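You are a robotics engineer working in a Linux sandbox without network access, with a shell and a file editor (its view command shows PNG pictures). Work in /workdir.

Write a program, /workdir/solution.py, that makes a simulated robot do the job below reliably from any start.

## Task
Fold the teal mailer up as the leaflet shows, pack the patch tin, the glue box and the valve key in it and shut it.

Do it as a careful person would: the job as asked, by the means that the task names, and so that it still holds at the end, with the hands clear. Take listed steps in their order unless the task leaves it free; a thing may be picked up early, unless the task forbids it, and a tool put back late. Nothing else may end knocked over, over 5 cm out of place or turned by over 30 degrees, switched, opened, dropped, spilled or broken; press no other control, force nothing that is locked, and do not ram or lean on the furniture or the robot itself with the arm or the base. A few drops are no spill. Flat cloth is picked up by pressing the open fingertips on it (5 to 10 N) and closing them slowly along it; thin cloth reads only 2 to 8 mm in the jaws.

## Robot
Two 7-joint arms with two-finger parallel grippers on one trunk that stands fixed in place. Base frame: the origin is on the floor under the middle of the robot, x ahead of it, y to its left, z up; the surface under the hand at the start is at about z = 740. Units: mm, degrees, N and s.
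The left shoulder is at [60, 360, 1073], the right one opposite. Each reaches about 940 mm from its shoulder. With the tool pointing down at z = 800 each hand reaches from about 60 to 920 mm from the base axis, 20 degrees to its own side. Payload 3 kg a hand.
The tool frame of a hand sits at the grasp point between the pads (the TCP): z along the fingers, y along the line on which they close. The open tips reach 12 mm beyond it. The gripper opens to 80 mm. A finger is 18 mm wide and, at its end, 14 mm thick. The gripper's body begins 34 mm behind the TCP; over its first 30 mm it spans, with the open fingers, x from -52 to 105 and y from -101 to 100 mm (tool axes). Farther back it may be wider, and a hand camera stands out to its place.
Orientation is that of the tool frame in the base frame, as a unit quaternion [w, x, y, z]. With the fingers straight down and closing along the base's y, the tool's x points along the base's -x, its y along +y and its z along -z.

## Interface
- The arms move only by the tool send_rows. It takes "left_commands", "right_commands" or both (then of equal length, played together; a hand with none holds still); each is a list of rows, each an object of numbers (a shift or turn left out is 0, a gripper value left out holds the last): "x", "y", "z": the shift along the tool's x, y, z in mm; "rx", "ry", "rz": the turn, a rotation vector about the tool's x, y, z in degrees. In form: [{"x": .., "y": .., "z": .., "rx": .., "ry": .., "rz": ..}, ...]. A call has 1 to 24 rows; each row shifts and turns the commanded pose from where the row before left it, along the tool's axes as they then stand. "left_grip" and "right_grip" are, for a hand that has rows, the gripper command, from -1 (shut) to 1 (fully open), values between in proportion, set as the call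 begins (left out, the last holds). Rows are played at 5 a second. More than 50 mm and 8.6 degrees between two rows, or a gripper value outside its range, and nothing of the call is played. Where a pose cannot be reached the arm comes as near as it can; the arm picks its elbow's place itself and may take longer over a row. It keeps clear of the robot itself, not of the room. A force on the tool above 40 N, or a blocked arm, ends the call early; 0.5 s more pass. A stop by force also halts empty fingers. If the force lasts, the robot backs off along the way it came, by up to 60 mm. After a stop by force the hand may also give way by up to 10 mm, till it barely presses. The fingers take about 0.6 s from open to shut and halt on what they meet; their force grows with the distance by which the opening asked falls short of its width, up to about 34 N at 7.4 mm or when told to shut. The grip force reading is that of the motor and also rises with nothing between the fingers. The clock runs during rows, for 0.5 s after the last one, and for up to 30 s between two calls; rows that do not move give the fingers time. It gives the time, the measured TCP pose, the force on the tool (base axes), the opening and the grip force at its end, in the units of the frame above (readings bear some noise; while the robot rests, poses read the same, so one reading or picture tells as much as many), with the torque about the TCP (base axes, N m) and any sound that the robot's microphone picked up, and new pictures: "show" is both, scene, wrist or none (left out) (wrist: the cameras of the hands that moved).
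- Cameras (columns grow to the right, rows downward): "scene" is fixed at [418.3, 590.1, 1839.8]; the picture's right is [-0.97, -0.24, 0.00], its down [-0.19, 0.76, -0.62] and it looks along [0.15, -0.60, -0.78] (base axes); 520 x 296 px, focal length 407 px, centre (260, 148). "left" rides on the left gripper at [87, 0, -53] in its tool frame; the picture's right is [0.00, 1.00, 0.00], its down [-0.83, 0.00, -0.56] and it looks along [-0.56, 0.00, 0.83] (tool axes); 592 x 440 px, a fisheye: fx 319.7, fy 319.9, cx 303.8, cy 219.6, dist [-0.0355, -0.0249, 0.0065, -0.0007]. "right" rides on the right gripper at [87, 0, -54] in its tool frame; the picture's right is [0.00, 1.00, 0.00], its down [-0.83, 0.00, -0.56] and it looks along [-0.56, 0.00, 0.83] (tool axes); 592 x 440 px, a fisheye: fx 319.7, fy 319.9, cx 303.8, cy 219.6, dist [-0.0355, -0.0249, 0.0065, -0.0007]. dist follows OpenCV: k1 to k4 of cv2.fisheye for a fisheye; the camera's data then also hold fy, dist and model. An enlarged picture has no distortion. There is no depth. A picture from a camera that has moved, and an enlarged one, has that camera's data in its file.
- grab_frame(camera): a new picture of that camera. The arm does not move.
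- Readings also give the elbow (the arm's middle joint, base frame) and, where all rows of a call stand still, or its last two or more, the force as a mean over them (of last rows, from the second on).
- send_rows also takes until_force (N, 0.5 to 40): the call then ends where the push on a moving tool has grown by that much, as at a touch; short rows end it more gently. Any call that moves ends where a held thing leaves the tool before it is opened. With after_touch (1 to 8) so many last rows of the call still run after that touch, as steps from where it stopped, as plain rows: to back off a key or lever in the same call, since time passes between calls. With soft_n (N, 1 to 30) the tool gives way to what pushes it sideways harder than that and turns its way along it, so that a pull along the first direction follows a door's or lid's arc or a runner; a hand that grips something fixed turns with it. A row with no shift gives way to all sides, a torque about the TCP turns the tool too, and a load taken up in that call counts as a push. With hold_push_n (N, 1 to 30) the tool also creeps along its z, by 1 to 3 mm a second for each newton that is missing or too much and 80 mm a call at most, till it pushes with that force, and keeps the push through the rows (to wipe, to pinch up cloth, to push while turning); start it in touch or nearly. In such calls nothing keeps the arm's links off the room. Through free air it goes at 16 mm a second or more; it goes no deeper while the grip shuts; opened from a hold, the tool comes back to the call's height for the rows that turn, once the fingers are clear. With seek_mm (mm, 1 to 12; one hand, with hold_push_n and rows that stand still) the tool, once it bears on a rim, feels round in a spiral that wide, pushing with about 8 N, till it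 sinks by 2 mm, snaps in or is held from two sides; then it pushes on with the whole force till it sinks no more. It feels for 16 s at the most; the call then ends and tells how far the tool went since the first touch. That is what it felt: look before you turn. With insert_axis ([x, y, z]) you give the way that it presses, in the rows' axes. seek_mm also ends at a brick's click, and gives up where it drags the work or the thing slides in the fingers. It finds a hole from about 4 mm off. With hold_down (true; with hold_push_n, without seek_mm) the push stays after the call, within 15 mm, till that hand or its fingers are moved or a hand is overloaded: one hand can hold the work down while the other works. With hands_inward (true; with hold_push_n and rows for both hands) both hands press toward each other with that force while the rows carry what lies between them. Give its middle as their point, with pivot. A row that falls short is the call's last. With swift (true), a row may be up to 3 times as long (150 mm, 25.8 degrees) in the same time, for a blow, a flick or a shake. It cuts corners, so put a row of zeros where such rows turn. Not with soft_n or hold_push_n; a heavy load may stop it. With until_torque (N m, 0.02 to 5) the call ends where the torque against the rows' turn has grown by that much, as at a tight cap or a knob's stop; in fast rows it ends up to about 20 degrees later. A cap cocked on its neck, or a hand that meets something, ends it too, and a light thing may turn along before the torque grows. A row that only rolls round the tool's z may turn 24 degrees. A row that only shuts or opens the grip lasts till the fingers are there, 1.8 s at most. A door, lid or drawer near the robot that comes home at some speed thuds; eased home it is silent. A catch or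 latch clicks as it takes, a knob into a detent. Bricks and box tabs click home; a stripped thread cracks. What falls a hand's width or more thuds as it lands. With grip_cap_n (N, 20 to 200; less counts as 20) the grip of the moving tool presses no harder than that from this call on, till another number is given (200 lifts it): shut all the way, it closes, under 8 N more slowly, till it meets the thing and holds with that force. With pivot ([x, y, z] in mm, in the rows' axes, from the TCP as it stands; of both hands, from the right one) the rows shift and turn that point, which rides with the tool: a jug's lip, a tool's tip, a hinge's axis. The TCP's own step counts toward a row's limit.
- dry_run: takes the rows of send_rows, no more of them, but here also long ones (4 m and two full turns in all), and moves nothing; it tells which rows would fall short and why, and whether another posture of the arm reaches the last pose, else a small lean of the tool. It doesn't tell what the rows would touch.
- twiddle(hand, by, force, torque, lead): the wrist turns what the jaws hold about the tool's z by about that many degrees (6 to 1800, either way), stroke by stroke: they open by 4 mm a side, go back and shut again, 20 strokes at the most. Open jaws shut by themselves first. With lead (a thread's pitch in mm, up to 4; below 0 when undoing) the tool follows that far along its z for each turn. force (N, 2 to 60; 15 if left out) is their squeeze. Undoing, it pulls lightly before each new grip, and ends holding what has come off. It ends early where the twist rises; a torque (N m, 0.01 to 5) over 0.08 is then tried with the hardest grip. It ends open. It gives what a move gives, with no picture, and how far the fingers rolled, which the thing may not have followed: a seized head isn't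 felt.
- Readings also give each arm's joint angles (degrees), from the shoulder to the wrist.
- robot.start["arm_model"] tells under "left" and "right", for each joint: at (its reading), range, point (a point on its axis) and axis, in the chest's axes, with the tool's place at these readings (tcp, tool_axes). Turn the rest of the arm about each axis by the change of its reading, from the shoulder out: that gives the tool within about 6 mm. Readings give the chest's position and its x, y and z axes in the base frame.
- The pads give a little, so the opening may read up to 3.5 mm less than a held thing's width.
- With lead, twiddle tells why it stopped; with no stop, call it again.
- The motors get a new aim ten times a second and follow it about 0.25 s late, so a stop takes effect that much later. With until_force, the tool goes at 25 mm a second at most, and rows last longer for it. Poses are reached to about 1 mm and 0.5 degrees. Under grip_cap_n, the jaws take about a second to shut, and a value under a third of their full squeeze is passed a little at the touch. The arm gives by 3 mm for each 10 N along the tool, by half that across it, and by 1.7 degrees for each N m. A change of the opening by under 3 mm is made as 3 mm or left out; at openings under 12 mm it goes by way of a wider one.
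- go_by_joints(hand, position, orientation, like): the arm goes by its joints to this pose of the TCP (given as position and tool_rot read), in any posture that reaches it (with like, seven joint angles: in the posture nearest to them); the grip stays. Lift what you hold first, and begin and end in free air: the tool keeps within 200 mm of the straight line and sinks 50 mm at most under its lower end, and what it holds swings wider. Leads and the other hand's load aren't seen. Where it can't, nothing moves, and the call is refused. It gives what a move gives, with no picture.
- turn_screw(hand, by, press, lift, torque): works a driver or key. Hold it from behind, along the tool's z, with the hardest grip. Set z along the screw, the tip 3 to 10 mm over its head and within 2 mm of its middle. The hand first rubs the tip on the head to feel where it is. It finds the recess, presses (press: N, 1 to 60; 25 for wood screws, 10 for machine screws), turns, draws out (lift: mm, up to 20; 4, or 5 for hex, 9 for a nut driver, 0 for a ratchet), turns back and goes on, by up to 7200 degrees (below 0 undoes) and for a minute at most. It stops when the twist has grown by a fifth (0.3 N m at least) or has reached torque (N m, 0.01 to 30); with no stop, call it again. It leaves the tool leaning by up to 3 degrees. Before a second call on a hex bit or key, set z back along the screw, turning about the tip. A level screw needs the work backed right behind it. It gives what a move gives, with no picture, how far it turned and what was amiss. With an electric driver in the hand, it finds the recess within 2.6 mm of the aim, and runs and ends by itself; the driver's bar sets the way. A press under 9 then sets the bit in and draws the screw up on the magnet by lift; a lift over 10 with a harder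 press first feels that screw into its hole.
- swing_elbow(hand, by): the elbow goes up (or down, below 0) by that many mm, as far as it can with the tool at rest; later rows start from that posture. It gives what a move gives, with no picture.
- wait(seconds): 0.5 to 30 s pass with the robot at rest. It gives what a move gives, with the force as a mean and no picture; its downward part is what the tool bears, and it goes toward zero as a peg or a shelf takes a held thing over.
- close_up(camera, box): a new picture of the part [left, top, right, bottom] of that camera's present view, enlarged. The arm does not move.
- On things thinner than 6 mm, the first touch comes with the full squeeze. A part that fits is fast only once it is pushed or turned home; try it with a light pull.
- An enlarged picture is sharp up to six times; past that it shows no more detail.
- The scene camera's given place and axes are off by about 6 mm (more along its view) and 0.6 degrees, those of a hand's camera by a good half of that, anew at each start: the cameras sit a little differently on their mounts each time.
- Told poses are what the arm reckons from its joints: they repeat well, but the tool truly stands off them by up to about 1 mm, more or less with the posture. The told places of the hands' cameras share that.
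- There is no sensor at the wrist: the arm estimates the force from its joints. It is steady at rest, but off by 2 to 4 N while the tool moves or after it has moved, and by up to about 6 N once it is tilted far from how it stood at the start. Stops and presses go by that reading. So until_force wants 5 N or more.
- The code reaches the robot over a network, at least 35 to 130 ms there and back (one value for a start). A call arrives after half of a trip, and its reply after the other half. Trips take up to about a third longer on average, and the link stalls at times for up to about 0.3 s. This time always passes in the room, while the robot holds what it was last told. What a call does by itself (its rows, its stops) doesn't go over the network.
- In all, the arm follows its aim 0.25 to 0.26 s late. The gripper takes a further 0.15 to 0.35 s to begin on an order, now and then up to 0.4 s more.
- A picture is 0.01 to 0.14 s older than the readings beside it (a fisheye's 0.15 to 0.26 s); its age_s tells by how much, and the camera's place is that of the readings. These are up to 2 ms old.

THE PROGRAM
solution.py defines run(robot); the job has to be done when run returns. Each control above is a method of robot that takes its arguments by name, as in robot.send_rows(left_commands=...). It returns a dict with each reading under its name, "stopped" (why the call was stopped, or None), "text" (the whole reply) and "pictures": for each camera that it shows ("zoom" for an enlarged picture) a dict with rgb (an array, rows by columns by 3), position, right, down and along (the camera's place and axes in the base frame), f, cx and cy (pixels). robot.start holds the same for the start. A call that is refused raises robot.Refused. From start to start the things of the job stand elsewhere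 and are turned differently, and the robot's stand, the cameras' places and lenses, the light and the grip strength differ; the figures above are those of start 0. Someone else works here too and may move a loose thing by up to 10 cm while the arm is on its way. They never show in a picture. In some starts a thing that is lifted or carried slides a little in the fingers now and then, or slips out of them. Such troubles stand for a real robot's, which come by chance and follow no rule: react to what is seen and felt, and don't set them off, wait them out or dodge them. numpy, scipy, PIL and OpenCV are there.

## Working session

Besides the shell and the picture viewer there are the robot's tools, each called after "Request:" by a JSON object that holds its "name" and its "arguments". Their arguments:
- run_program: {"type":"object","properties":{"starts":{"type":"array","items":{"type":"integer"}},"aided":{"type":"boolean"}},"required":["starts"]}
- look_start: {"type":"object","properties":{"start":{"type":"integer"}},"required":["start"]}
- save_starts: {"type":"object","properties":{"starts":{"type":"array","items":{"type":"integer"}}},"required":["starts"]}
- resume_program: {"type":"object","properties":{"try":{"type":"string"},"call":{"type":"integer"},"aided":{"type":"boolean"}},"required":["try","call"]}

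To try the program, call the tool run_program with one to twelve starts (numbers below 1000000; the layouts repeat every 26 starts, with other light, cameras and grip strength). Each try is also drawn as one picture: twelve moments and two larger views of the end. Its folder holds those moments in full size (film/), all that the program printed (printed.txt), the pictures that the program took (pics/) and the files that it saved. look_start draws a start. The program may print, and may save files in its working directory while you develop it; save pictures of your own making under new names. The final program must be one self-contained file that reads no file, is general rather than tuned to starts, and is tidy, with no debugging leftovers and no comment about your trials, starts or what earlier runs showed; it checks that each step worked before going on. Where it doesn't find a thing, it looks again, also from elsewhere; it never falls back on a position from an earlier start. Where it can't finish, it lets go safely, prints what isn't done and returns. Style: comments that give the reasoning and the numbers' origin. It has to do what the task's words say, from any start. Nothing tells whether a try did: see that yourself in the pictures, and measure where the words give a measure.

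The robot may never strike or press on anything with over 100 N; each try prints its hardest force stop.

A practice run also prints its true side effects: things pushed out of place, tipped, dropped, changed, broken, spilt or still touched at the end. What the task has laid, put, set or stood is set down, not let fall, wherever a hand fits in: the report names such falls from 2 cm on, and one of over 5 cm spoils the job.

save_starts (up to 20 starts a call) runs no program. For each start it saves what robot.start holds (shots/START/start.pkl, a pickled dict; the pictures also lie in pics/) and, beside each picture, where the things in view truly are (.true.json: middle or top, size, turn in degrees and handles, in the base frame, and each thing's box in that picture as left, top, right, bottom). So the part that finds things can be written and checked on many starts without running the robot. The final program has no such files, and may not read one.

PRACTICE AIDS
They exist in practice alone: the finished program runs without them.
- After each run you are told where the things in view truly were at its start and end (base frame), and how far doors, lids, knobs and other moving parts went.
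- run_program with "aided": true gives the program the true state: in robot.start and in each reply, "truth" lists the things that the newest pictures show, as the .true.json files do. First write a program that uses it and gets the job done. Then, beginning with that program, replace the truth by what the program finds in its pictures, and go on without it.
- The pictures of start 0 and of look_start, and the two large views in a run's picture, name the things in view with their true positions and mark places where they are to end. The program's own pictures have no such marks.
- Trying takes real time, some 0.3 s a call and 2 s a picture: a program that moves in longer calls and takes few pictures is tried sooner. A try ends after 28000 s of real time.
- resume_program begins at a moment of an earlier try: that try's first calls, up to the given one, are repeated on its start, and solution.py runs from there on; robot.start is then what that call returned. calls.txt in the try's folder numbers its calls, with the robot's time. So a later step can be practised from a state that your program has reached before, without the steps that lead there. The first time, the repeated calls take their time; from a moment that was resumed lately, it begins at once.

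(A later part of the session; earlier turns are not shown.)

Request:
{"name": "resume_program", "arguments": {"try": "044_start15", "call": 190, "aided": true}}

```text
start 15: the program ran to its end; ended at 296 s after 18 calls; force stops 0; side effects: rk box lid is still touched; rk box flap is still touched; rk box right dust is still touched; picture: runs/048_start15/film.png
truly, at the start (base frame, mm): teal mailer middle [571.0, 50.0, 742.0], turned -90.0 degrees; patch tin middle [810.0, 338.0, 748.0], turned 35.0 degrees; teal mailer inside top [575.0, 50.0, 743.0], turned -90.0 degrees; glue box middle [575.0, -290.0, 748.0], turned 49.0 degrees; valve key middle [660.0, -222.0, 748.0], turned -101.0 degrees; teal mailer left inner wall middle [573.0, 232.0, 742.0], turned to -0.0 degrees (shut 90.0, open 0.0); teal mailer left wall top middle [573.0, 200.0, 742.0], turned to -0.0 degrees (shut 90.0, open 0.0); teal mailer left outer wall middle [572.0, 168.0, 742.0], turned to 0.0 degrees (shut 90.0, open 0.0); teal mailer left back ear middle [651.0, 157.0, 741.0], turned to 0.0 degrees (shut 90.0, open 0.0); teal mailer right inner wall middle [570.0, -131.0, 742.0], turned to -0.0 degrees (shut 90.0, open 0.0); teal mailer left front ear middle [493.0, 159.0, 742.0], turned to 0.0 degrees (shut 90.0, open 0.0); teal mailer right wall top middle [570.0, -99.0, 742.0], turned to -0.0 degrees (shut 90.0, open 0.0); teal mailer left lid wing middle [732.0, 147.0, 741.0], turned to 0.0 degrees (shut 90.0, open 0.0); teal mailer right outer wall middle [570.0, -67.0, 742.0], turned to 0.0 degrees (shut 90.0, open 0.0); teal mailer right front ear middle [491.0, -56.0, 742.0], turned to 0.0 degrees (shut 90.0, open 0.0); teal mailer right back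 ear middle [649.0, -58.0, 741.0], turned to -0.0 degrees (shut 90.0, open 0.0)
truly, at the end (base frame, mm): teal mailer middle [511.0, 18.0, 742.0], turned -86.0 degrees; patch tin middle [810.0, 338.0, 748.0], turned 35.0 degrees; teal mailer inside top [515.0, 18.0, 743.0], turned -86.0 degrees; glue box middle [575.0, -290.0, 748.0], turned 49.0 degrees; valve key middle [660.0, -222.0, 748.0], turned -101.0 degrees; teal mailer left inner wall middle [506.0, 99.0, 772.0], turned to 96.0 degrees (shut 90.0, open 0.0); teal mailer left outer wall middle [505.0, 106.0, 771.0], turned to 89.5 degrees (shut 90.0, open 0.0); teal mailer left front ear middle [476.0, 101.0, 769.0], turned to 89.4 degrees (shut 90.0, open 0.0); teal mailer left wall top middle [506.0, 103.0, 800.0], turned to 83.3 degrees (shut 90.0, open 0.0); teal mailer left back ear middle [535.0, 105.0, 770.0], turned to 89.4 degrees (shut 90.0, open 0.0); teal mailer right lid wing middle [568.0, -76.0, 850.0], turned to 1.2 degrees (shut 90.0, open 0.0); teal mailer tuck flap middle [559.0, 21.0, 925.0], turned to -0.3 degrees (shut 90.0, open 0.0); teal mailer front wall middle [460.0, 15.0, 770.0], turned to 89.6 degrees (shut 90.0, open 0.0); teal mailer left lid wing middle [555.0, 119.0, 850.0], turned to 0.9 degrees (shut 90.0, open 0.0); teal mailer lid middle [562.0, 21.0, 849.0], turned to 3.5 degrees (shut 90.0, open 0.0); teal mailer back wall middle [563.0, 22.0, 771.0], turned to 88.8 degrees (shut 90.0, open 0.0)
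truly, parts that move: teal mailer left inner wall turns from 90 (shut) to 0 (open) degrees: -0 at the start, -0 to 110.7 on the way, 96 at the end; teal mailer left wall top turns from 90 (shut) to 0 (open) degrees: -0 at the start, -0 to 96.9 on the way, 83.3 at the end; teal mailer left outer wall turns from 90 (shut) to 0 (open) degrees: 0 at the start, 0 to 90.4 on the way, 89.5 at the end; teal mailer left back ear turns from 90 (shut) to 0 (open) degrees: 0 at the start, 0 to 89.9 on the way, 89.4 at the end; teal mailer right inner wall turns from 90 (shut) to 0 (open) degrees: -0 at the start, -0 to -0 on the way, -0 at the end; teal mailer left front ear turns from 90 (shut) to 0 (open) degrees: 0 at the start, 0 to 89.9 on the way, 89.4 at the end; teal mailer right wall top turns from 90 (shut) to 0 (open) degrees: -0 at the start, -0 to -0 on the way, -0 at the end; teal mailer left lid wing turns from 90 (shut) to 0 (open) degrees: 0 at the start, 0 to 0.9 on the way, 0.9 at the end
   T[2]  ([510.0, 18.0, 742.0], -86.0, 0) F=89.5 B=88.1 lfe=89.8 lbe=89.8 lo=90.3 lt=69.3 li=110.7 lid=4.3 lw=0.9 rw=1.6
[-11.6 -84.8  38.5]
[3 285s] 4: L p[-10.5  85.   38.3] e[1.  0.1 0.4] F[-2.1  1.3  4.1] w9.5/38.5 R p[ 48.8 -85.1 162.5] e[ 0.1 -0.4  0. ] F[-0.8 -0.7  5.9] w2.0/38.4
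   T[4] 4 ([511.0, 18.0, 742.0], -86.0, 0) F=89.5 B=88.2 lo=90.4 lt=72.9 li=107.3
[5 286s] 8: L p[-10.3  84.8  38. ] e[1.3 0.  0.7] F[-1.8  0.1  5.7] w10.5/37.8 R p[ 48.8 -85.1 162.5] e[ 0.1 -0.4  0. ] F[-0.6 -1.   5.7] w2.0/38.3
   T[6] 8 ([511.0, 18.0, 742.0], -86.0, 0) F=89.5 B=88.2 lo=90.4 lt=78.0 li=102.3
  ! 7 heard: click
[7 287s] 12: L p[-10.4  84.3  37.4] e[ 1.2 -0.5  0.7] F[-2.9  1.7  9.9] w11.9/38.2 R p[ 48.8 -85.2 162.5] e[ 0.1 -0.5  0. ] F[-1.2 -1.2  6.3] w2.0/37.7
   T[8] 12 ([511.0, 17.0, 742.0], -86.0, 0) F=89.6 B=88.3 lo=90.4 lt=80.9 li=99.5
[9 288s] 16: L p[-10.   84.2  36.9] e[ 1.6 -0.6  0.8] F[-2.9  0.6  9.3] w13.3/38.4 R p[ 48.8 -85.2 162.5] e[ 0.1 -0.5  0. ] F[-1.4 -1.5  6. ] w2.0/38.3
   T[10] 16 ([511.0, 18.0, 742.0], -86.0, 0) F=89.6 B=88.3 lo=90.4 lt=82.5 li=97.9
[11 290s] 20: L p[-10.3  83.9  36.4] e[ 1.2 -0.9  0.9] F[-0.7  1.1  7.7] w14.6/38.2 R p[ 48.8 -85.2 162.5] e[ 0.1 -0.5  0. ] F[-1.2 -1.1  6. ] w2.0/37.9
   T[12] 20 ([511.0, 17.0, 742.0], -86.0, 0) F=89.6 B=88.4 lo=90.4 lt=83.8 li=96.7
[13 291s] 24: L p[-10.3  83.6  35.9] e[ 1.2 -1.2  1. ] F[-1.5  0.9  7.6] w16.3/38.5 R p[ 48.8 -85.2 162.5] e[ 0.1 -0.5  0. ] F[-0.8 -0.4  5.9] w2.0/38.0
   T[14] 24 ([511.0, 17.0, 741.0], -86.0, 0) F=89.6 B=88.4 lo=90.4 lt=84.8 li=95.7
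[15 294s] open: L p[-10.2  84.   37. ] e[ 1.3 -0.8  2.1] F[-1.4 -0.   0.6] w36.0/0.1 R p[ 48.6 -84.8 162.5] e[-0.1 -0.1  0. ] F[-0.5 -0.6  5.9] w2.0/38.2
   T[16] open ([511.0, 18.0, 742.0], -86.0, 0) F=89.6 B=88.6 lo=89.5 lt=83.3 li=96.0
[17 296s] back: L p[-11.6  83.9  37.1] e[-0.1 -0.9 -1.4] F[-1.5  0.  -0.1] w36.0/0.0 R p[ 48.5 -84.9 162.5] e[-0.2 -0.2  0. ] F[-0.5 -0.3  6.3] w2.0/38.3
   T[18] back ([511.0, 18.0, 742.0], -86.0, 0) F=89.6 B=88.8 lo=89.5 lt=83.3 li=96.0
```

```bash
cd /workdir && ls runs/044_start15/film runs/044_start15/pics | tr '\n' ' '; sed -n 150,158p runs/044_start15/calls.txt
```

```text
runs/044_start15/film: 00_48s.png 01_66s.png 02_81s.png 03_101s.png 04_123s.png 05_132s.png 06_161s.png 07_180s.png 08_204s.png 09_233s.png 10_248s.png 11_287s.png  runs/044_start15/pics: 106_scene.json 106_scene.png 107_left.json 107_left.png 108_right.json 108_right.png 122_right.json 122_right.png 123_left.json 123_left.png 128_right.json 128_right.png 129_left.json 129_left.png 144_right.json 144_right.png 145_left.json 145_left.png 146_scene.json 146_scene.png 157_left.json 157_left.png 158_right.json 158_right.png 163_left.json 163_left.png 164_right.json 164_right.png 179_left.json 179_left.png 180_right.json 180_right.png 181_scene.json 181_scene.png 182_right.json 182_right.png 183_left.json 183_left.png 184_scene.json 184_scene.png 189_left.json 189_left.png 190_right.json 190_right.png 194_left.json 194_left.png 197_left.json 197_left.png 199_left.json 199_left.png 204_left.json 204_left.png 208_right.json 208_right.png 209_left.json 209_left.png 211_right.json 211_right.png 212_left.json 212_left.png 215_right.json 215_right.png 216_left.json 216_left.png 218_right.json 218_right.png 219_left.json 219_left.png 221_right.json 221_right.png 222_left.json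 222_left.png 224_left.json 224_left.png 226_right.json 226_right.png 227_left.json 227_left.png 230_left.json 230_left.png 150 232.7 s grab_frame
151 232.8 s grab_frame
152 232.9 s grab_frame
153 235.9 s send_rows
154 237.6 s send_rows
155 240.0 s send_rows
156 242.8 s send_rows
157 242.9 s grab_frame
158 243.0 s grab_frame
```

View /workdir/runs/048_start15/film.png

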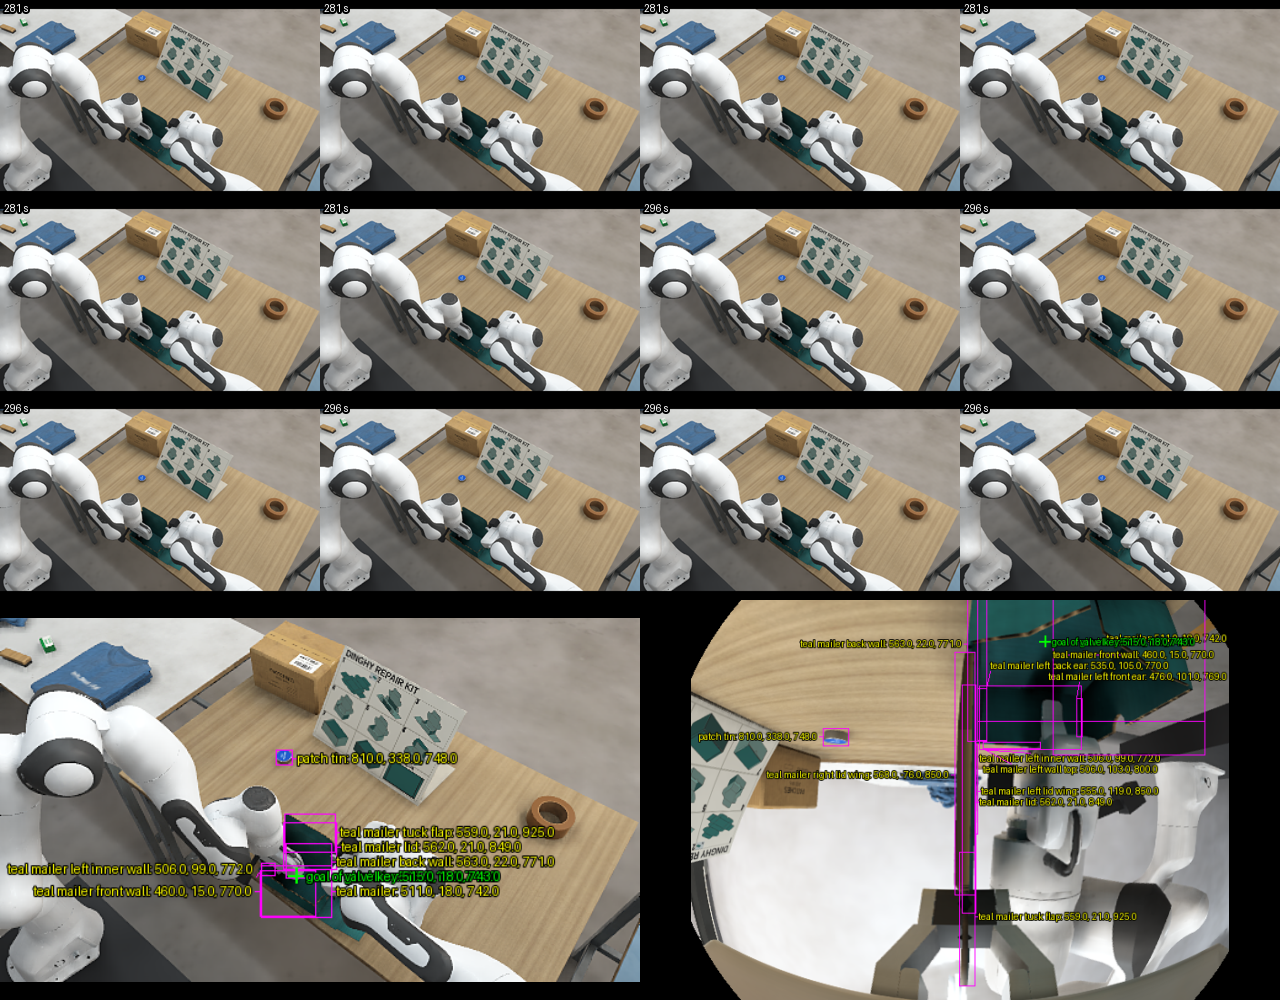

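```bash
cd /workdir && ls && cat mk.sh && cat dev.py && cat geo.py
```

```text
col.py
common.py
dev.py
e1.py
e10.py
e2.py
e3.py
e4.py
e5.py
e6.py
e7.py
e8.py
e9.py
geo.py
kin.py
last.sh
mk.sh
mont.py
pics
runs
shots
solution.py
st2.py
start0
steps.py
t1.py
t2.py
t3.py
t4.py
tab.py
vis.py
#!/bin/bash
cat dev.py "$@" > solution.py
import numpy as np, json, re
from scipy.spatial.transform import Rotation as Rot
np.set_printoptions(precision=1,suppress=True,linewidth=200)
def q2R(q): return Rot.from_quat([q[1],q[2],q[3],q[0]]).as_matrix()
def R2q(R):
    x,y,z,w=Rot.from_matrix(R).as_quat(); return [w,x,y,z]
def Rx(a): return Rot.from_euler('x',a,degrees=True).as_matrix()
def Ry(a): return Rot.from_euler('y',a,degrees=True).as_matrix()
def Rz(a): return Rot.from_euler('z',a,degrees=True).as_matrix()
D=np.diag([-1.,1,-1])
V=lambda *a: np.array(a,float)
sind=lambda a: np.sin(np.radians(a))
cosd=lambda a: np.cos(np.radians(a))
HANDS=('left','right')
SHORT={'front wall':'F','back wall':'B','left front ear':'lfe','right front ear':'rfe','left back ear':'lbe','right back ear':'rbe','left outer wall':'lo','left wall top':'lt','left inner wall':'li','right outer wall':'ro','right wall top':'rt','right inner wall':'ri','lid':'lid','left lid wing':'lw','right lid wing':'rw','tuck flap':'tuck'}
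class SystemExit_(Exception): pass
class Dev:
    strict=True
    def joints(s): return {h:s.st[h+'_joint angles'] for h in HANDS}
    def __init__(s,robot):
        s.r=robot; s.st=robot.start; s.cmd={}; s.n=0; s.A={}; s.free=''
        s.o=V(0,0,0); s.Rb=np.eye(3)
        for h in HANDS: s.sync(h)
    def pressed(s,h,dz):
        p,R=s.cmd[h]; s.cmd[h]=(p-V(0,0,dz),R)
    def frame(s,x,y,yaw,z=740.):
        s.o=V(x,y,z); s.Rb=Rz(yaw)
    def sync(s,h):
        s.cmd[h]=(V(*s.st[h+'_position']),q2R(s.st[h+'_tool_rot']))
    def pose(s,h):
        p,R=s.cmd[h]; return s.Rb.T@(p-s.o),s.Rb.T@R
    def meas(s,h):
        return s.Rb.T@(V(*s.st[h+'_position'])-s.o),s.Rb.T@q2R(s.st[h+'_tool_rot'])
    def force(s,h): return s.Rb.T@V(*s.st.get(h+'_mean force',s.st[h+'_ft_force']))
    def go(s,left=None,right=None,step=40,turn=8,lg=None,rg=None,still=0,**kw):
        """left/right: (p,R) or list of them, box frame; lists of both hands are played in step."""
        W={h:([w] if isinstance(w,tuple) else list(w)) for h,w in (('left',left),('right',right)) if w is not None}
        G={'left':lg,'right':rg}
        for h in HANDS:
            if G[h] is not None and h not in W: W[h]=[s.pose(h)]
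        m=max(len(w) for w in W.values())
        for h in W: W[h]=[(s.o+s.Rb@np.asarray(p,float),s.Rb@R) for p,R in W[h]]; W[h]+=[W[h][-1]]*(m-len(W[h]))
        cur=dict(s.cmd); P={h:[] for h in W}
        for i in range(m):
            n=1
            for h in W:
                n=max(n,int(np.ceil(np.linalg.norm(W[h][i][0]-cur[h][0])/step-1e-6)),int(np.ceil(np.degrees(Rot.from_matrix(cur[h][1].T@W[h][i][1]).magnitude())/turn-1e-6)))
            for h in W:
                p0,R0=cur[h];p1,R1=W[h][i];rv=Rot.from_matrix(R0.T@R1).as_rotvec()
                P[h]+=[(p0+(p1-p0)*k/n,R0@Rot.from_rotvec(rv*k/n).as_matrix()) for k in range(1,n+1)]
                cur[h]=W[h][i]
        for h in W: P[h]+=[P[h][-1]]*still
        N=len(P[h]); show=kw.pop('show',None); retry=kw.pop('retry',0); a=-24
        while a+24<N:
            a+=24
            args=dict(kw)
            for h in W:
                rows=[]
                for p,R in P[h][a:a+24]:
                    p0,R0=s.cmd[h]; d=R0.T@(p-p0); r=np.degrees(Rot.from_matrix(R0.T@R).as_rotvec())
                    rows.append(dict(zip(('x','y','z','rx','ry','rz'),[round(float(t),4) for t in (*d,*r)])))
                    s.cmd[h]=(p,R)
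                args[h+'_commands']=rows
                if G[h] is not None: args[h+'_grip']=float(np.clip(G[h]/40-1,-1,1))
            if show and a+24>=N: args['show']=show
            s.st=s.r.send_rows(**args); s.n+=1
            odd=s.odd()
            if odd: print('  !',s.n,odd)
            if s.st['stopped'] or 'out of reach' in s.st['text'] or 'hold_push_n' in kw or 'soft_n' in kw:
                for h in W: s.sync(h)
                m=re.search(r'stopped in row (\d+)',s.st['text'])
                if m and 'held thing left' in s.st['text']: retry+=1
                if retry and m: retry-=1; a+=max(0,int(m[1])-2)-24; continue
                if ('out of reach' in s.st['text'] or s.st['stopped'] and 'until_force' not in kw) and s.strict: s.log('short'); print(s.joints()); raise SystemExit_()
                if s.st['stopped'] or 'out of reach' in s.st['text']: return False
        return True
    def odd(s):
        return ' | '.join(l for l in s.st['text'].split('\n') if not l.startswith(('time_s','left_','right_','chest','left joints allow','right joints allow','truth','stops so far')))[:400]
    def wait(s,t):
        s.st=s.r.wait(seconds=t); s.n+=1
    def log(s,tag,hands=HANDS):
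        o=f'[{s.n} {s.st["time_s"]:.0f}s] {tag}:'
        for h in hands:
            o+=f' {h[0].upper()} p{s.meas(h)[0]} e{s.meas(h)[0]-s.pose(h)[0]} F{s.force(h)} w{s.st[h+"_grip_width"]}/{s.st[h+"_grasp_force"]}'
        print(o)
    def truth(s,tag='',cam='scene',only=None):
        T={}
        for c in cam.split(','):
            r=s.r.grab_frame(camera=c); s.n+=1
            T.update({t['name']:t for t in r.get('truth',[])})
        m=T.get('teal mailer')
        print(f'   T[{s.n}] {tag}',(m['centre'],m['yaw'],m['tilt']) if m else None,' '.join(f'{k}={T["teal mailer "+n]["now"]:.1f}' for n,k in SHORT.items() if 'teal mailer '+n in T and (k in only.split() if only else abs(T['teal mailer '+n]['now'])>.5)))
        return T
    def locate(s,cam,tag='',only=None):
        T=s.truth(tag,cam,only); m=T['teal mailer']; A=[];B=[]
        for n,p in (('',(0,0)),(' inside',(4,0))):
            if 'teal mailer'+n in T: t=T['teal mailer'+n]; A.append(p); B.append((t.get('centre') or t['top'])[:2])
        for n,p in (('front wall',(-51.5,0)),('back wall',(51.5,0)),('left outer wall',(0,88)),('right outer wall',(0,-88))):
            if 'teal mailer '+n in T: A.append(p); B.append(T['teal mailer '+n]['pivot'][:2])
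        A=np.array(A,float);B=np.array(B,float); a=A-A.mean(0); b=B-B.mean(0); y0=np.radians(m['yaw']+90); y0=np.array([np.cos(y0),np.sin(y0)])*8000
        yaw=np.degrees(np.arctan2((a[:,0]*b[:,1]-a[:,1]*b[:,0]).sum()+y0[1],(a*b).sum()+y0[0]))
        c=B.mean(0)-Rz(yaw)[:2,:2]@A.mean(0); s.frame(c[0],c[1],yaw); s.T=T
        s.A.update({k:T['teal mailer '+n]['now'] for n,k in SHORT.items() if 'teal mailer '+n in T}); return T
    def ang(s,k):
        n=[a for a,b in SHORT.items() if b==k][0]; return s.T['teal mailer '+n]['now']
def at(pt,R,off):
    """pose that puts the tool-frame point off at pt"""
    return (np.asarray(pt,float)-R@np.asarray(off,float),R)

def Ra(ax,a): return Rot.from_rotvec(np.radians(a)*np.asarray(ax,float)).as_matrix()
Z=V(0,0,1)
def run(robot):
    try: main(robot)
    except SystemExit_: print('ABORT')
def zoom(d,h,P,half=40):
    """enlarged picture round the box-frame point P"""
    p,R=d.meas(h); q=R.T@(V(*P)-p)-V(87,0,-53.5); x,y,z=q[1],q@V(-.83,0,-.56),q@V(-.56,0,.83)
    r=np.hypot(x,y); th=np.arctan2(r,z); td=th*(1-.0355*th**2-.0249*th**4); c=V(304+320*td*x/r,220+320*td*y/r)
    c=np.clip(c,(half*4/3,half),(592-half*4/3,440-half))
    d.r.close_up(camera=h,box=[int(c[0]-half*4/3),int(c[1]-half),int(c[0]+half*4/3),int(c[1]+half)]); d.n+=1
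M=np.diag([1.,-1,1]); TIP=12.2; FX=8.8; FY=14.
def T(psi,az=0,lean=0): return Ra(np.cross(Z,V(cosd(az),sind(az),0)),lean)@Rz(psi)@D
FRONT,BACK,RIGHT,LEFT=180,0,-90,90
def mirv(P): return [(u,-v) for u,v in P]
EAR=[(54.5,85),(54.5,128),(58.5,131.5),(91,131.5),(104.5,107.5),(106,85)]
WING=[(112,77),(114.5,88),(122,100),(133,111),(146,120),(154,124),(184,124),(201,77)]
PAN={'base':(None,None,None,[(-51.5,-88),(51.5,-88),(51.5,88),(-51.5,88)]),
 'F':('base',(-51.5,0),(0,1,0),[(-51.5,-85.5),(-51.5,85.5),(-108.5,85.5),(-108.5,12),(-100,8.5),(-96.5,0),(-100,-8.5),(-108.5,-12),(-108.5,-85.5)]),
 'B':('base',(51.5,0),(0,-1,0),[(51.5,-85.5),(109,-85.5),(109,85.5),(51.5,85.5)]),
 'lid':('B',(109,0),(0,-1,0),[(109,-77),(209,-77),(209,77),(109,77)]),
 'tuck':('lid',(209,0),(0,-1,0),[(209,-71.5),(239,-71.5),(253,-65.5),(259,-51.5),(259,51.5),(253,65.5),(239,71.5),(209,71.5)])}
for c,g in (('l',1),('r',-1)):
    m=(lambda P:P) if g>0 else mirv; ax=(g,0,0)
    PAN[c+'fe']=('F',(0,85*g),ax,m([(-u,v) for u,v in EAR])); PAN[c+'be']=('B',(0,85*g),ax,m(EAR)); PAN[c+'w']=('lid',(0,77*g),ax,m(WING))
    PAN[c+'o']=('base',(0,88*g),ax,m([(-52.5,88),(52.5,88),(52.5,146),(-52.5,146)]))
    PAN[c+'t']=(c+'o',(0,146*g),ax,m([(-48.5,146),(48.5,146),(48.5,153),(-48.5,153)]))
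    PAN[c+'i']=(c+'t',(0,153*g),ax,m([(-48.3,153),(48.3,153),(45.3,207.5),(10,207.5),(10,210.5),(-10,210.5),(-10,207.5),(-45.3,207.5)]))
def xf(k,A):
    par,h,ax,_=PAN[k]
    if par is None: return A.get('R',np.eye(3)),A.get('t',np.zeros(3))
    R0,t0=xf(par,A); a=A.get(k,A.get(k[0]+'i',0) if k in('lt','rt') else 0); R=Ra(ax,a); h=V(*h,1.5)
    return R0@R,R0@(h-R@h)+t0
def pt(k,A,u,v,z=1.5):
    R,t=xf(k,A); return R@V(u,v,z)+t
```

```bash
cd /workdir && cat st2.py && cat e9.py && cat e10.py && cat e7.py
```

```text
class Side:
    """w: the working hand, o: the other. Poses are written for w = right and mirrored for w = left."""
    def __init__(s,d,w): s.d=d; s.w=w; s.o='left' if w=='right' else 'right'; s.m=np.eye(3) if w=='right' else M; s.c=w[0]
    def mir(s,x):
        if x is None: return None
        if isinstance(x,tuple): return (s.m@x[0],s.m@x[1]@s.m)
        return [s.mir(y) for y in x]
    def go(s,w=None,o=None,wg=None,og=None,**kw):
        return s.d.go(**{s.w:s.mir(w),s.o:s.mir(o),s.w[0]+'g':wg,s.o[0]+'g':og},**kw)
    def pose(s,k): return s.mir(s.d.pose(getattr(s,k)))
    def shift(s,k,*dp,**kw):
        p,R=s.pose(k); return s.go(**{k:(p+V(*dp),R)},**kw)
    def via(s,k,P,g=None):
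        """turn the hand beside the box, where nothing is in the way of its 200 mm wide body"""
        sg=-1 if k=='w' else 1; p,R=s.pose(k); c=V(-50,sg*255,max(170,min(p[2],P[0][2])))
        a,b=(spin(X,-sg) for X in (R,P[1])); n=int(abs(b-a)//60)+1
        path=[(V(p[0],sg*max(sg*p[1],215),max(p[2],110)),R)]+[(c,T(a+(b-a)*i/n)) for i in range(1,n)]+[(c,P[1]),P]
        s.go(**{k:path,k+'g':g},step=45,turn=8.4)
def spin(R,sg):
    """the hand's turn about the vertical, within the range of its wrist (sg: +1 right arm)"""
    Q=R@D; a=np.degrees(np.arctan2(Q[1,0]-Q[0,1],Q[0,0]+Q[1,1]))
    return sg*((sg*a+115)%360-115)
def off(P,*dp): return (P[0]+V(*dp),P[1])
def about(P,c,R): return (c+R@(P[0]-c),R@P[1])
def span(a,b,step): return np.linspace(a,b,int(np.ceil(abs(b-a)/step))+1)
def hold(s,pt,R,o,w,press=7,z0=8):
    s.go(o=at(V(*pt,45),R,o),og=w); s.go(o=at(V(*pt,z0),R,o),step=15)
    s.go(o=[at(V(*pt,z),R,o) for z in list(np.arange(z0-3,4.5,-3))+[4,3,3,2,0]+list(np.linspace(-2,3-press,3))],still=1,retry=2); s.d.log('hold',[s.o])
def unhold(s,up=45):
    s.shift('o',0,0,16,step=6); s.shift('o',0,0,up-6)
def drag(d,x,y,yaw,psi=-180):
    s=Side(d,'right')
    for k in range(3):
        dp=d.Rb.T@(V(x,y,740)-d.o); dy=yaw-np.degrees(np.arctan2(d.Rb[1,0],d.Rb[0,0]))
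        if np.linalg.norm(dp)<4 and abs(dy)<2: return
        R=T(psi); hold(s,(0,0),R,(0,0,TIP),80,7)
        p0,R0=d.meas('left'); p,_=d.pose('left')
        d.go(left=(p+dp,Rz(dy)@R),step=6,turn=3,still=1)
        e=p0+dp-d.meas('left')[0]; e[2]=0
        d.go(left=(p+dp+e,Rz(dy)@R),step=3,still=1); d.log('drag',['left'])
        q=d.meas('left')[0]; d.go(left=(V(q[0],q[1],TIP+6),Rz(dy)@R),step=4); s.shift('o',0,0,60)
        d.locate('left')
def wall_pose(hu,r,a,R,v,gap=0,s=15):
    """closed fingers leaning to the front carry the edge of a panel that turns about u = hu"""
    e=V(-cosd(a),0,sind(a)); n=V(-sind(a),0,-cosd(a))
    if a>55: return at(V(hu,v,1.5)+(r-s)*e+(1.5+gap)*n,R,(-FX,0,TIP))
    return at(V(hu,v,1.5)+r*e+(1.5+gap)*n,R,(-FX,0,TIP-s))
RF=T(0,FRONT,35)
def reverse_lift(d):
    s=Side(d,'right'); v=-28
    P=lambda a,gap=0: wall_pose(51.5,160,a,RF,v,gap)
    s.go(w=(V(-190,-150,120),T(0)),wg=0)
    hold(s,(85,0),T(-180,BACK,8),(FX,0,TIP),80,9)
    p=P(0,10)[0]; s.go(w=[(p+V(-30,0,60),RF),(p+V(-30,0,0),RF)]); s.go(w=P(0,10),step=10)
    s.go(w=[P(a) for a in range(0,43,3)],still=1); d.log('base up'); d.truth('','right')
    s.go(w=[P(a) for a in range(42,5,-3)]); s.shift('w',-40,0,0); unhold(s,60)
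    d.A['B']=14; d.locate('right,left')
def front_wall(d):
    s=Side(d,"right"); v=-30
    hold(s,(22,22),T(-180,BACK,11),(FX,0,TIP),80,9,z0=14); d.locate('right')
    P=lambda a,gap=0: wall_pose(-51.5,57,a,RF,v,gap,np.interp(a,(100,140),(15,3)))
    p=P(0,10)[0]; s.go(w=(p+V(-30,0,0),RF)); s.go(w=P(0,10),step=10); d.free='F lfe rfe'
    s.go(w=[P(a) for a in range(0,136,8)]+[P(a) for a in range(134,168,3)],still=2); d.log('F 167'); d.truth('','right')
    s.go(w=[P(a) for a in range(156,60,-8)]); d.A.update(F=90,lfe=-37,rfe=-37); d.free=''; s.shift('w',-30,0,0); s.shift('w',0,-60,100); unhold(s,100); d.locate('right,left')
RB=T(-90,RIGHT,45)
def lid_pose(a,gap=0,r=180):
    e=V(cosd(a),0,sind(a)); n=V(sind(a),0,-cosd(a)); sl=np.interp(a,(60,100),(15,22))
    pts=np.array([(x,y,z) for y in (-FY,FY) for x,z in ((FX,TIP-sl),(FX,TIP),(-FX,TIP))])@RB.T
    p=V(51.5,-71.5,1.5)+r*e; p[1]-=(RB@V(FX,0,TIP-sl))[1]
    return (p+n*(1.5+gap-(pts@n).min()),RB)
RS=T(-90,LEFT,12)
def back_wall(d):
    s=Side(d,'right'); P=lid_pose(15,10)
    s.via('w',(V(P[0][0],-210,130),RB),0)
    s.go(o=[(V(10,30,130),T(-90)),(V(-8,0,120),T(0)),(V(-8,0,80),T(0))]); hold(s,(-8,0),T(0),(0,0,TIP),80,z0=20)
    s.go(w=off(P,0,-45,0)); s.go(w=P,step=15); d.free='lid tuck rw lw B rbe lbe'
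    s.go(w=[lid_pose(a) for a in range(20,81,5)]+[lid_pose(a) for a in range(75,29,-5)]); d.A['B']=32; unhold(s,100); d.locate('right')
    s.go(o=(V(0,195,110),RS),og=70); hold(s,(0,197),RS,(FX,0,TIP),70,9)
    s.go(w=[lid_pose(a) for a in range(35,146,5)],still=1); d.log('B 145'); d.truth('','left')
    s.go(w=[lid_pose(a) for a in range(140,54,-5)]); d.A.update(B=68,lid=4); d.free=''; s.shift('w',0,-90,0); unhold(s,100); d.locate('right,left,scene')
def ear_pose(k,W,a,R,z,rho=33,gap=0,ys=(-FY,FY),give=0):
    """The finger that stands outside the ear pushes it; a free wall gives way."""
    sg=1 if k=='rbe' else -1; A={k:a,PAN[k][0]:W+(give*cosd(a) if not gap else 0)}; Rk,t=xf(k,A); n=Rk[:,2]; up=Rk[:,0]*sg
    pts=np.array([(x,y,TIP) for x in (-FX,FX) for y in ys])@R.T; low=pts[:,2].min()
    pts=np.vstack([pts,pts+np.outer((low+50-z-pts[:,2])/R[2,2],R[:,2])])
    w=np.exp((pts@n-(pts@n).max())/3.); c=w@pts/w.sum()
    p=pt(k,A,sg*51.5,-85-rho)-c; p-=n*(1.5+gap+(pts@n).max()-c@n)
    return p+up*(z-low-p[2])/up[2],R
def back_ear_pose(W,a,w,gap=0):
    az=np.interp(a,(0,100),(-96,-135)) if w else np.interp(a,(40,120),(-115,-150)); R=T(az+180,az,27)
    return ear_pose('rbe',W,a,R,28,np.interp(a,(20,80),(37,33)),gap,(-w/2-FY,-w/2) if w else (-FY,FY),8)
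def pinch_pose(F,up=0): return about(at(V(-51.5,56,37+up),T(-90,LEFT,30),(0,0,TIP)),V(-51.5,0,1.5),Ry(F-90))
RFE=T(0,RIGHT,12)
def ears(s):
    d=s.d; c=s.c; F=d.A['F']; W=d.A['B']
    s.via('o',off(pinch_pose(F),-10,20,70),40); s.go(o=[pinch_pose(F,35),pinch_pose(F)],step=15); d.free='F'; s.go(og=0,still=3)
    s.go(o=pinch_pose(88,-1),turn=4,still=1); d.log('upright',[s.o]); d.A['F']=88; d.free=''
    P=lambda *a: back_ear_pose(W,*a); Q=P(0,50,12)
    s.via('w',off(Q,0,-45,70),50); s.go(w=[off(Q,0,-45,0),Q],step=20); d.free=c+'be'
    s.go(w=[P(a,50) for a in range(0,101,10)]+[P(a,50) for a in range(90,29,-10)]); s.shift('w',0,-45,0); d.A[c+'be']=50; d.free=''; s.shift('w',0,0,90); d.locate(s.w+','+s.o)
    E=lambda a,gap=0: ear_pose('rfe',88,a,RFE,22,28,gap); a0=d.A[c+'fe']; Q=E(a0,12)
    s.go(w=off(Q,-5,-30,80),wg=0); s.go(w=[off(Q,0,0,60),Q],step=25); d.free=c+'fe'
    s.go(w=[E(a) for a in span(a0,180,10)],still=1); d.log('ear'); d.truth('',s.w+','+s.o); s.go(w=[E(a) for a in range(170,79,-10)]); d.A[c+'fe']=88; s.shift('w',0,-15,0); d.free=''; s.shift('w',0,-40,70)
    Q=P(48,0,8)
    s.go(w=off(Q,0,-45,70)); s.go(w=[off(Q,5,-35,0),Q],step=20); d.free=c+'be'
    s.go(w=[P(a,0) for a in range(50,151,10)]+[P(a,0) for a in range(140,69,-10)]); d.A[c+'be']=77; s.shift('w',0,-30,0); d.free=''; s.shift('w',-10,-40,90)
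    s.go(o=pinch_pose(F,-1),turn=4); s.go(og=40,still=2); d.A['F']=F; s.go(o=pinch_pose(F,45),step=20); s.shift('o',0,40,50); d.locate(s.w+','+s.o+',scene')
def lid_grip_pose(B,lid,roll=0,out=0):
    """the other hand pinches the lid from its side, across the tuck's crease"""
    A=dict(B=B,lid=lid); R=Ry(90-B-lid)@T(-90,LEFT,55)
    return about(at(pt('lid',A,203,54),R,(0,0,TIP+out)),V(0,88,0),Rx(-roll))
def grip_lid(s,to):
    d=s.d; d.locate(s.o+','+s.w+',scene'); B,lid=d.A['B'],d.A['lid']
    s.via('o',lid_grip_pose(B,lid,0,70),60); s.go(o=lid_grip_pose(B,lid),step=15); d.free='lid tuck lw rw'; s.go(og=0,still=4); d.log('lid pinch',[s.o])
    s.go(o=[lid_grip_pose(b,lid) for b in span(B,to,3)],still=1); d.A['B']=to; d.free=''; d.log('lid up',[s.o]); d.truth('',s.w+','+s.o)
def drop_lid(s,to):
    d=s.d; d.free='lid tuck lw rw'; s.go(o=[lid_grip_pose(b,d.A['lid']) for b in span(d.A['B'],to,3)]); d.A['B']=to; s.go(og=60,still=2); d.free=''; s.go(o=lid_grip_pose(to,d.A['lid'],0,80),step=25)
def flap_pose(a,gap=0,u=-42):
    e=V(0,-cosd(a),sind(a)); n=V(0,-sind(a),-cosd(a)); h=V(u,-88,1.5)
    if a>45: return at(h+101.5*e+(1.5+gap)*n,RB,(FX,0,TIP))
    return at(h+119.5*e+(1.5+gap)*n,RB,(FX,0,TIP-18))
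def flap_up(s):
    d=s.d; c=s.c; G=lambda r: lid_grip_pose(d.A['B'],d.A['lid'],r); d.free=f'{c}o {c}t {c}i lid tuck lw rw'
    Q=at(V(-42,-185,32),RB,(FX,0,TIP))
    s.via('w',off(Q,0,-60,80),0); s.go(o=[G(r) for r in span(0,11,1.5)],still=1); d.truth('rolled',s.w)
    s.go(w=off(Q,0,-50,0)); s.go(w=Q,step=15); d.truth('under',s.w)
    s.go(w=flap_pose(25),o=G(0),step=6,still=1); d.log('flap 25'); d.truth('',s.w)
    s.go(w=[flap_pose(a) for a in range(30,81,5)]+[flap_pose(a) for a in range(75,29,-5)]); s.shift('w',0,-60,0); d.A[c+'o']=34; d.free=''; s.shift('w',0,0,80); d.locate(s.w)
RW=T(0,RIGHT,8); WW=46
def roll_pose(a,th,gap=0,rho=36):
    A=dict(ro=a,rt=min(th*.6,65),ri=th-min(th*.6,65)); Rk,t=xf('ri',A); n=Rk[:,2]
    if a<82: return at(pt('ri',A,-8,-207.5)-n*(1.5+gap),RW,(0,WW/2+FY,TIP-18.5))
    pts=np.array([(0,y,TIP) for y in (WW/2,WW/2+FY)])@RW.T
    w=np.exp((pts@n-(pts@n).max())/3.); c=w@pts/w.sum()
    return pt('ri',A,-8,-153-rho)-c-n*(1.5+gap+(pts@n).max()-c@n),RW
def roll_wall(s):
    d=s.d; c=s.c; a0=d.A[c+'o']; Q=roll_pose(a0,0,10)
    s.via('w',off(Q,0,-30,70),WW); s.go(w=[off(Q,0,-30,0),Q],step=20); d.free=f'{c}o {c}t {c}i {c}fe {c}be'
    s.go(w=[roll_pose(a,0) for a in span(a0,90,5)]+[roll_pose(91,t) for t in range(10,31,10)],still=1); d.log('up'); d.truth('',s.o+','+s.w)
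    for t0 in (40,70,100,130): s.go(w=[roll_pose(91,t) for t in range(t0,t0+21,10)],still=1); d.log('rolled'); d.truth('',s.o+','+s.w)
    P=lambda z: at(V(-8,-85,z),T(0),(0,0,TIP))
    s.go(w=P(24),wg=24,step=3,still=1); d.log('down'); d.truth('',s.w)
    s.go(wg=0,still=4); d.log('click'); d.truth('',s.o+','+s.w)
    s.go(wg=40,still=2); d.A.update({c+'o':90,c+'t':90,c+'i':90,c+'fe':90,c+'be':90}); s.shift('w',0,0,90); d.free=''; d.locate(s.w)
def main(robot):
    d=Dev(robot); d.A.update(B=67,F=90,lfe=-37,rfe=-37); d.locate('left,right'); R,L=Side(d,'right'),Side(d,'left')
    for f,a in ((ears,(R,)),(ears,(L,)),(grip_lid,(L,92)),(flap_up,(L,)),(roll_wall,(L,))):
        print('@@',f.__name__,d.n); f(*a)
def main(robot):
    d=Dev(robot); d.locate('left,right'); R,L=Side(d,'right'),Side(d,'left')
    def tr(t): d.log(t); d.truth(t,'left','lo lt li B F')
    P=L.pose('w'); c=P[0]; print(c)
    for a in (4,8,12,16,20,24):
        L.go(w=(c-V(0,0,a*.15),Rx(-a)@P[1]),turn=2,still=1); tr(a)
    d.go(lg=36,still=3); tr('open'); L.go(w=P,turn=5); tr('back')
def main(robot):
    d=Dev(robot); d.locate('left,right,scene')
    d.go(left=(V(0,100,200),T(-90)),right=(V(-120,-250,200),D))
    drag(d,450+70,0,0)
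    first_bends(d); back_wall(d)
```

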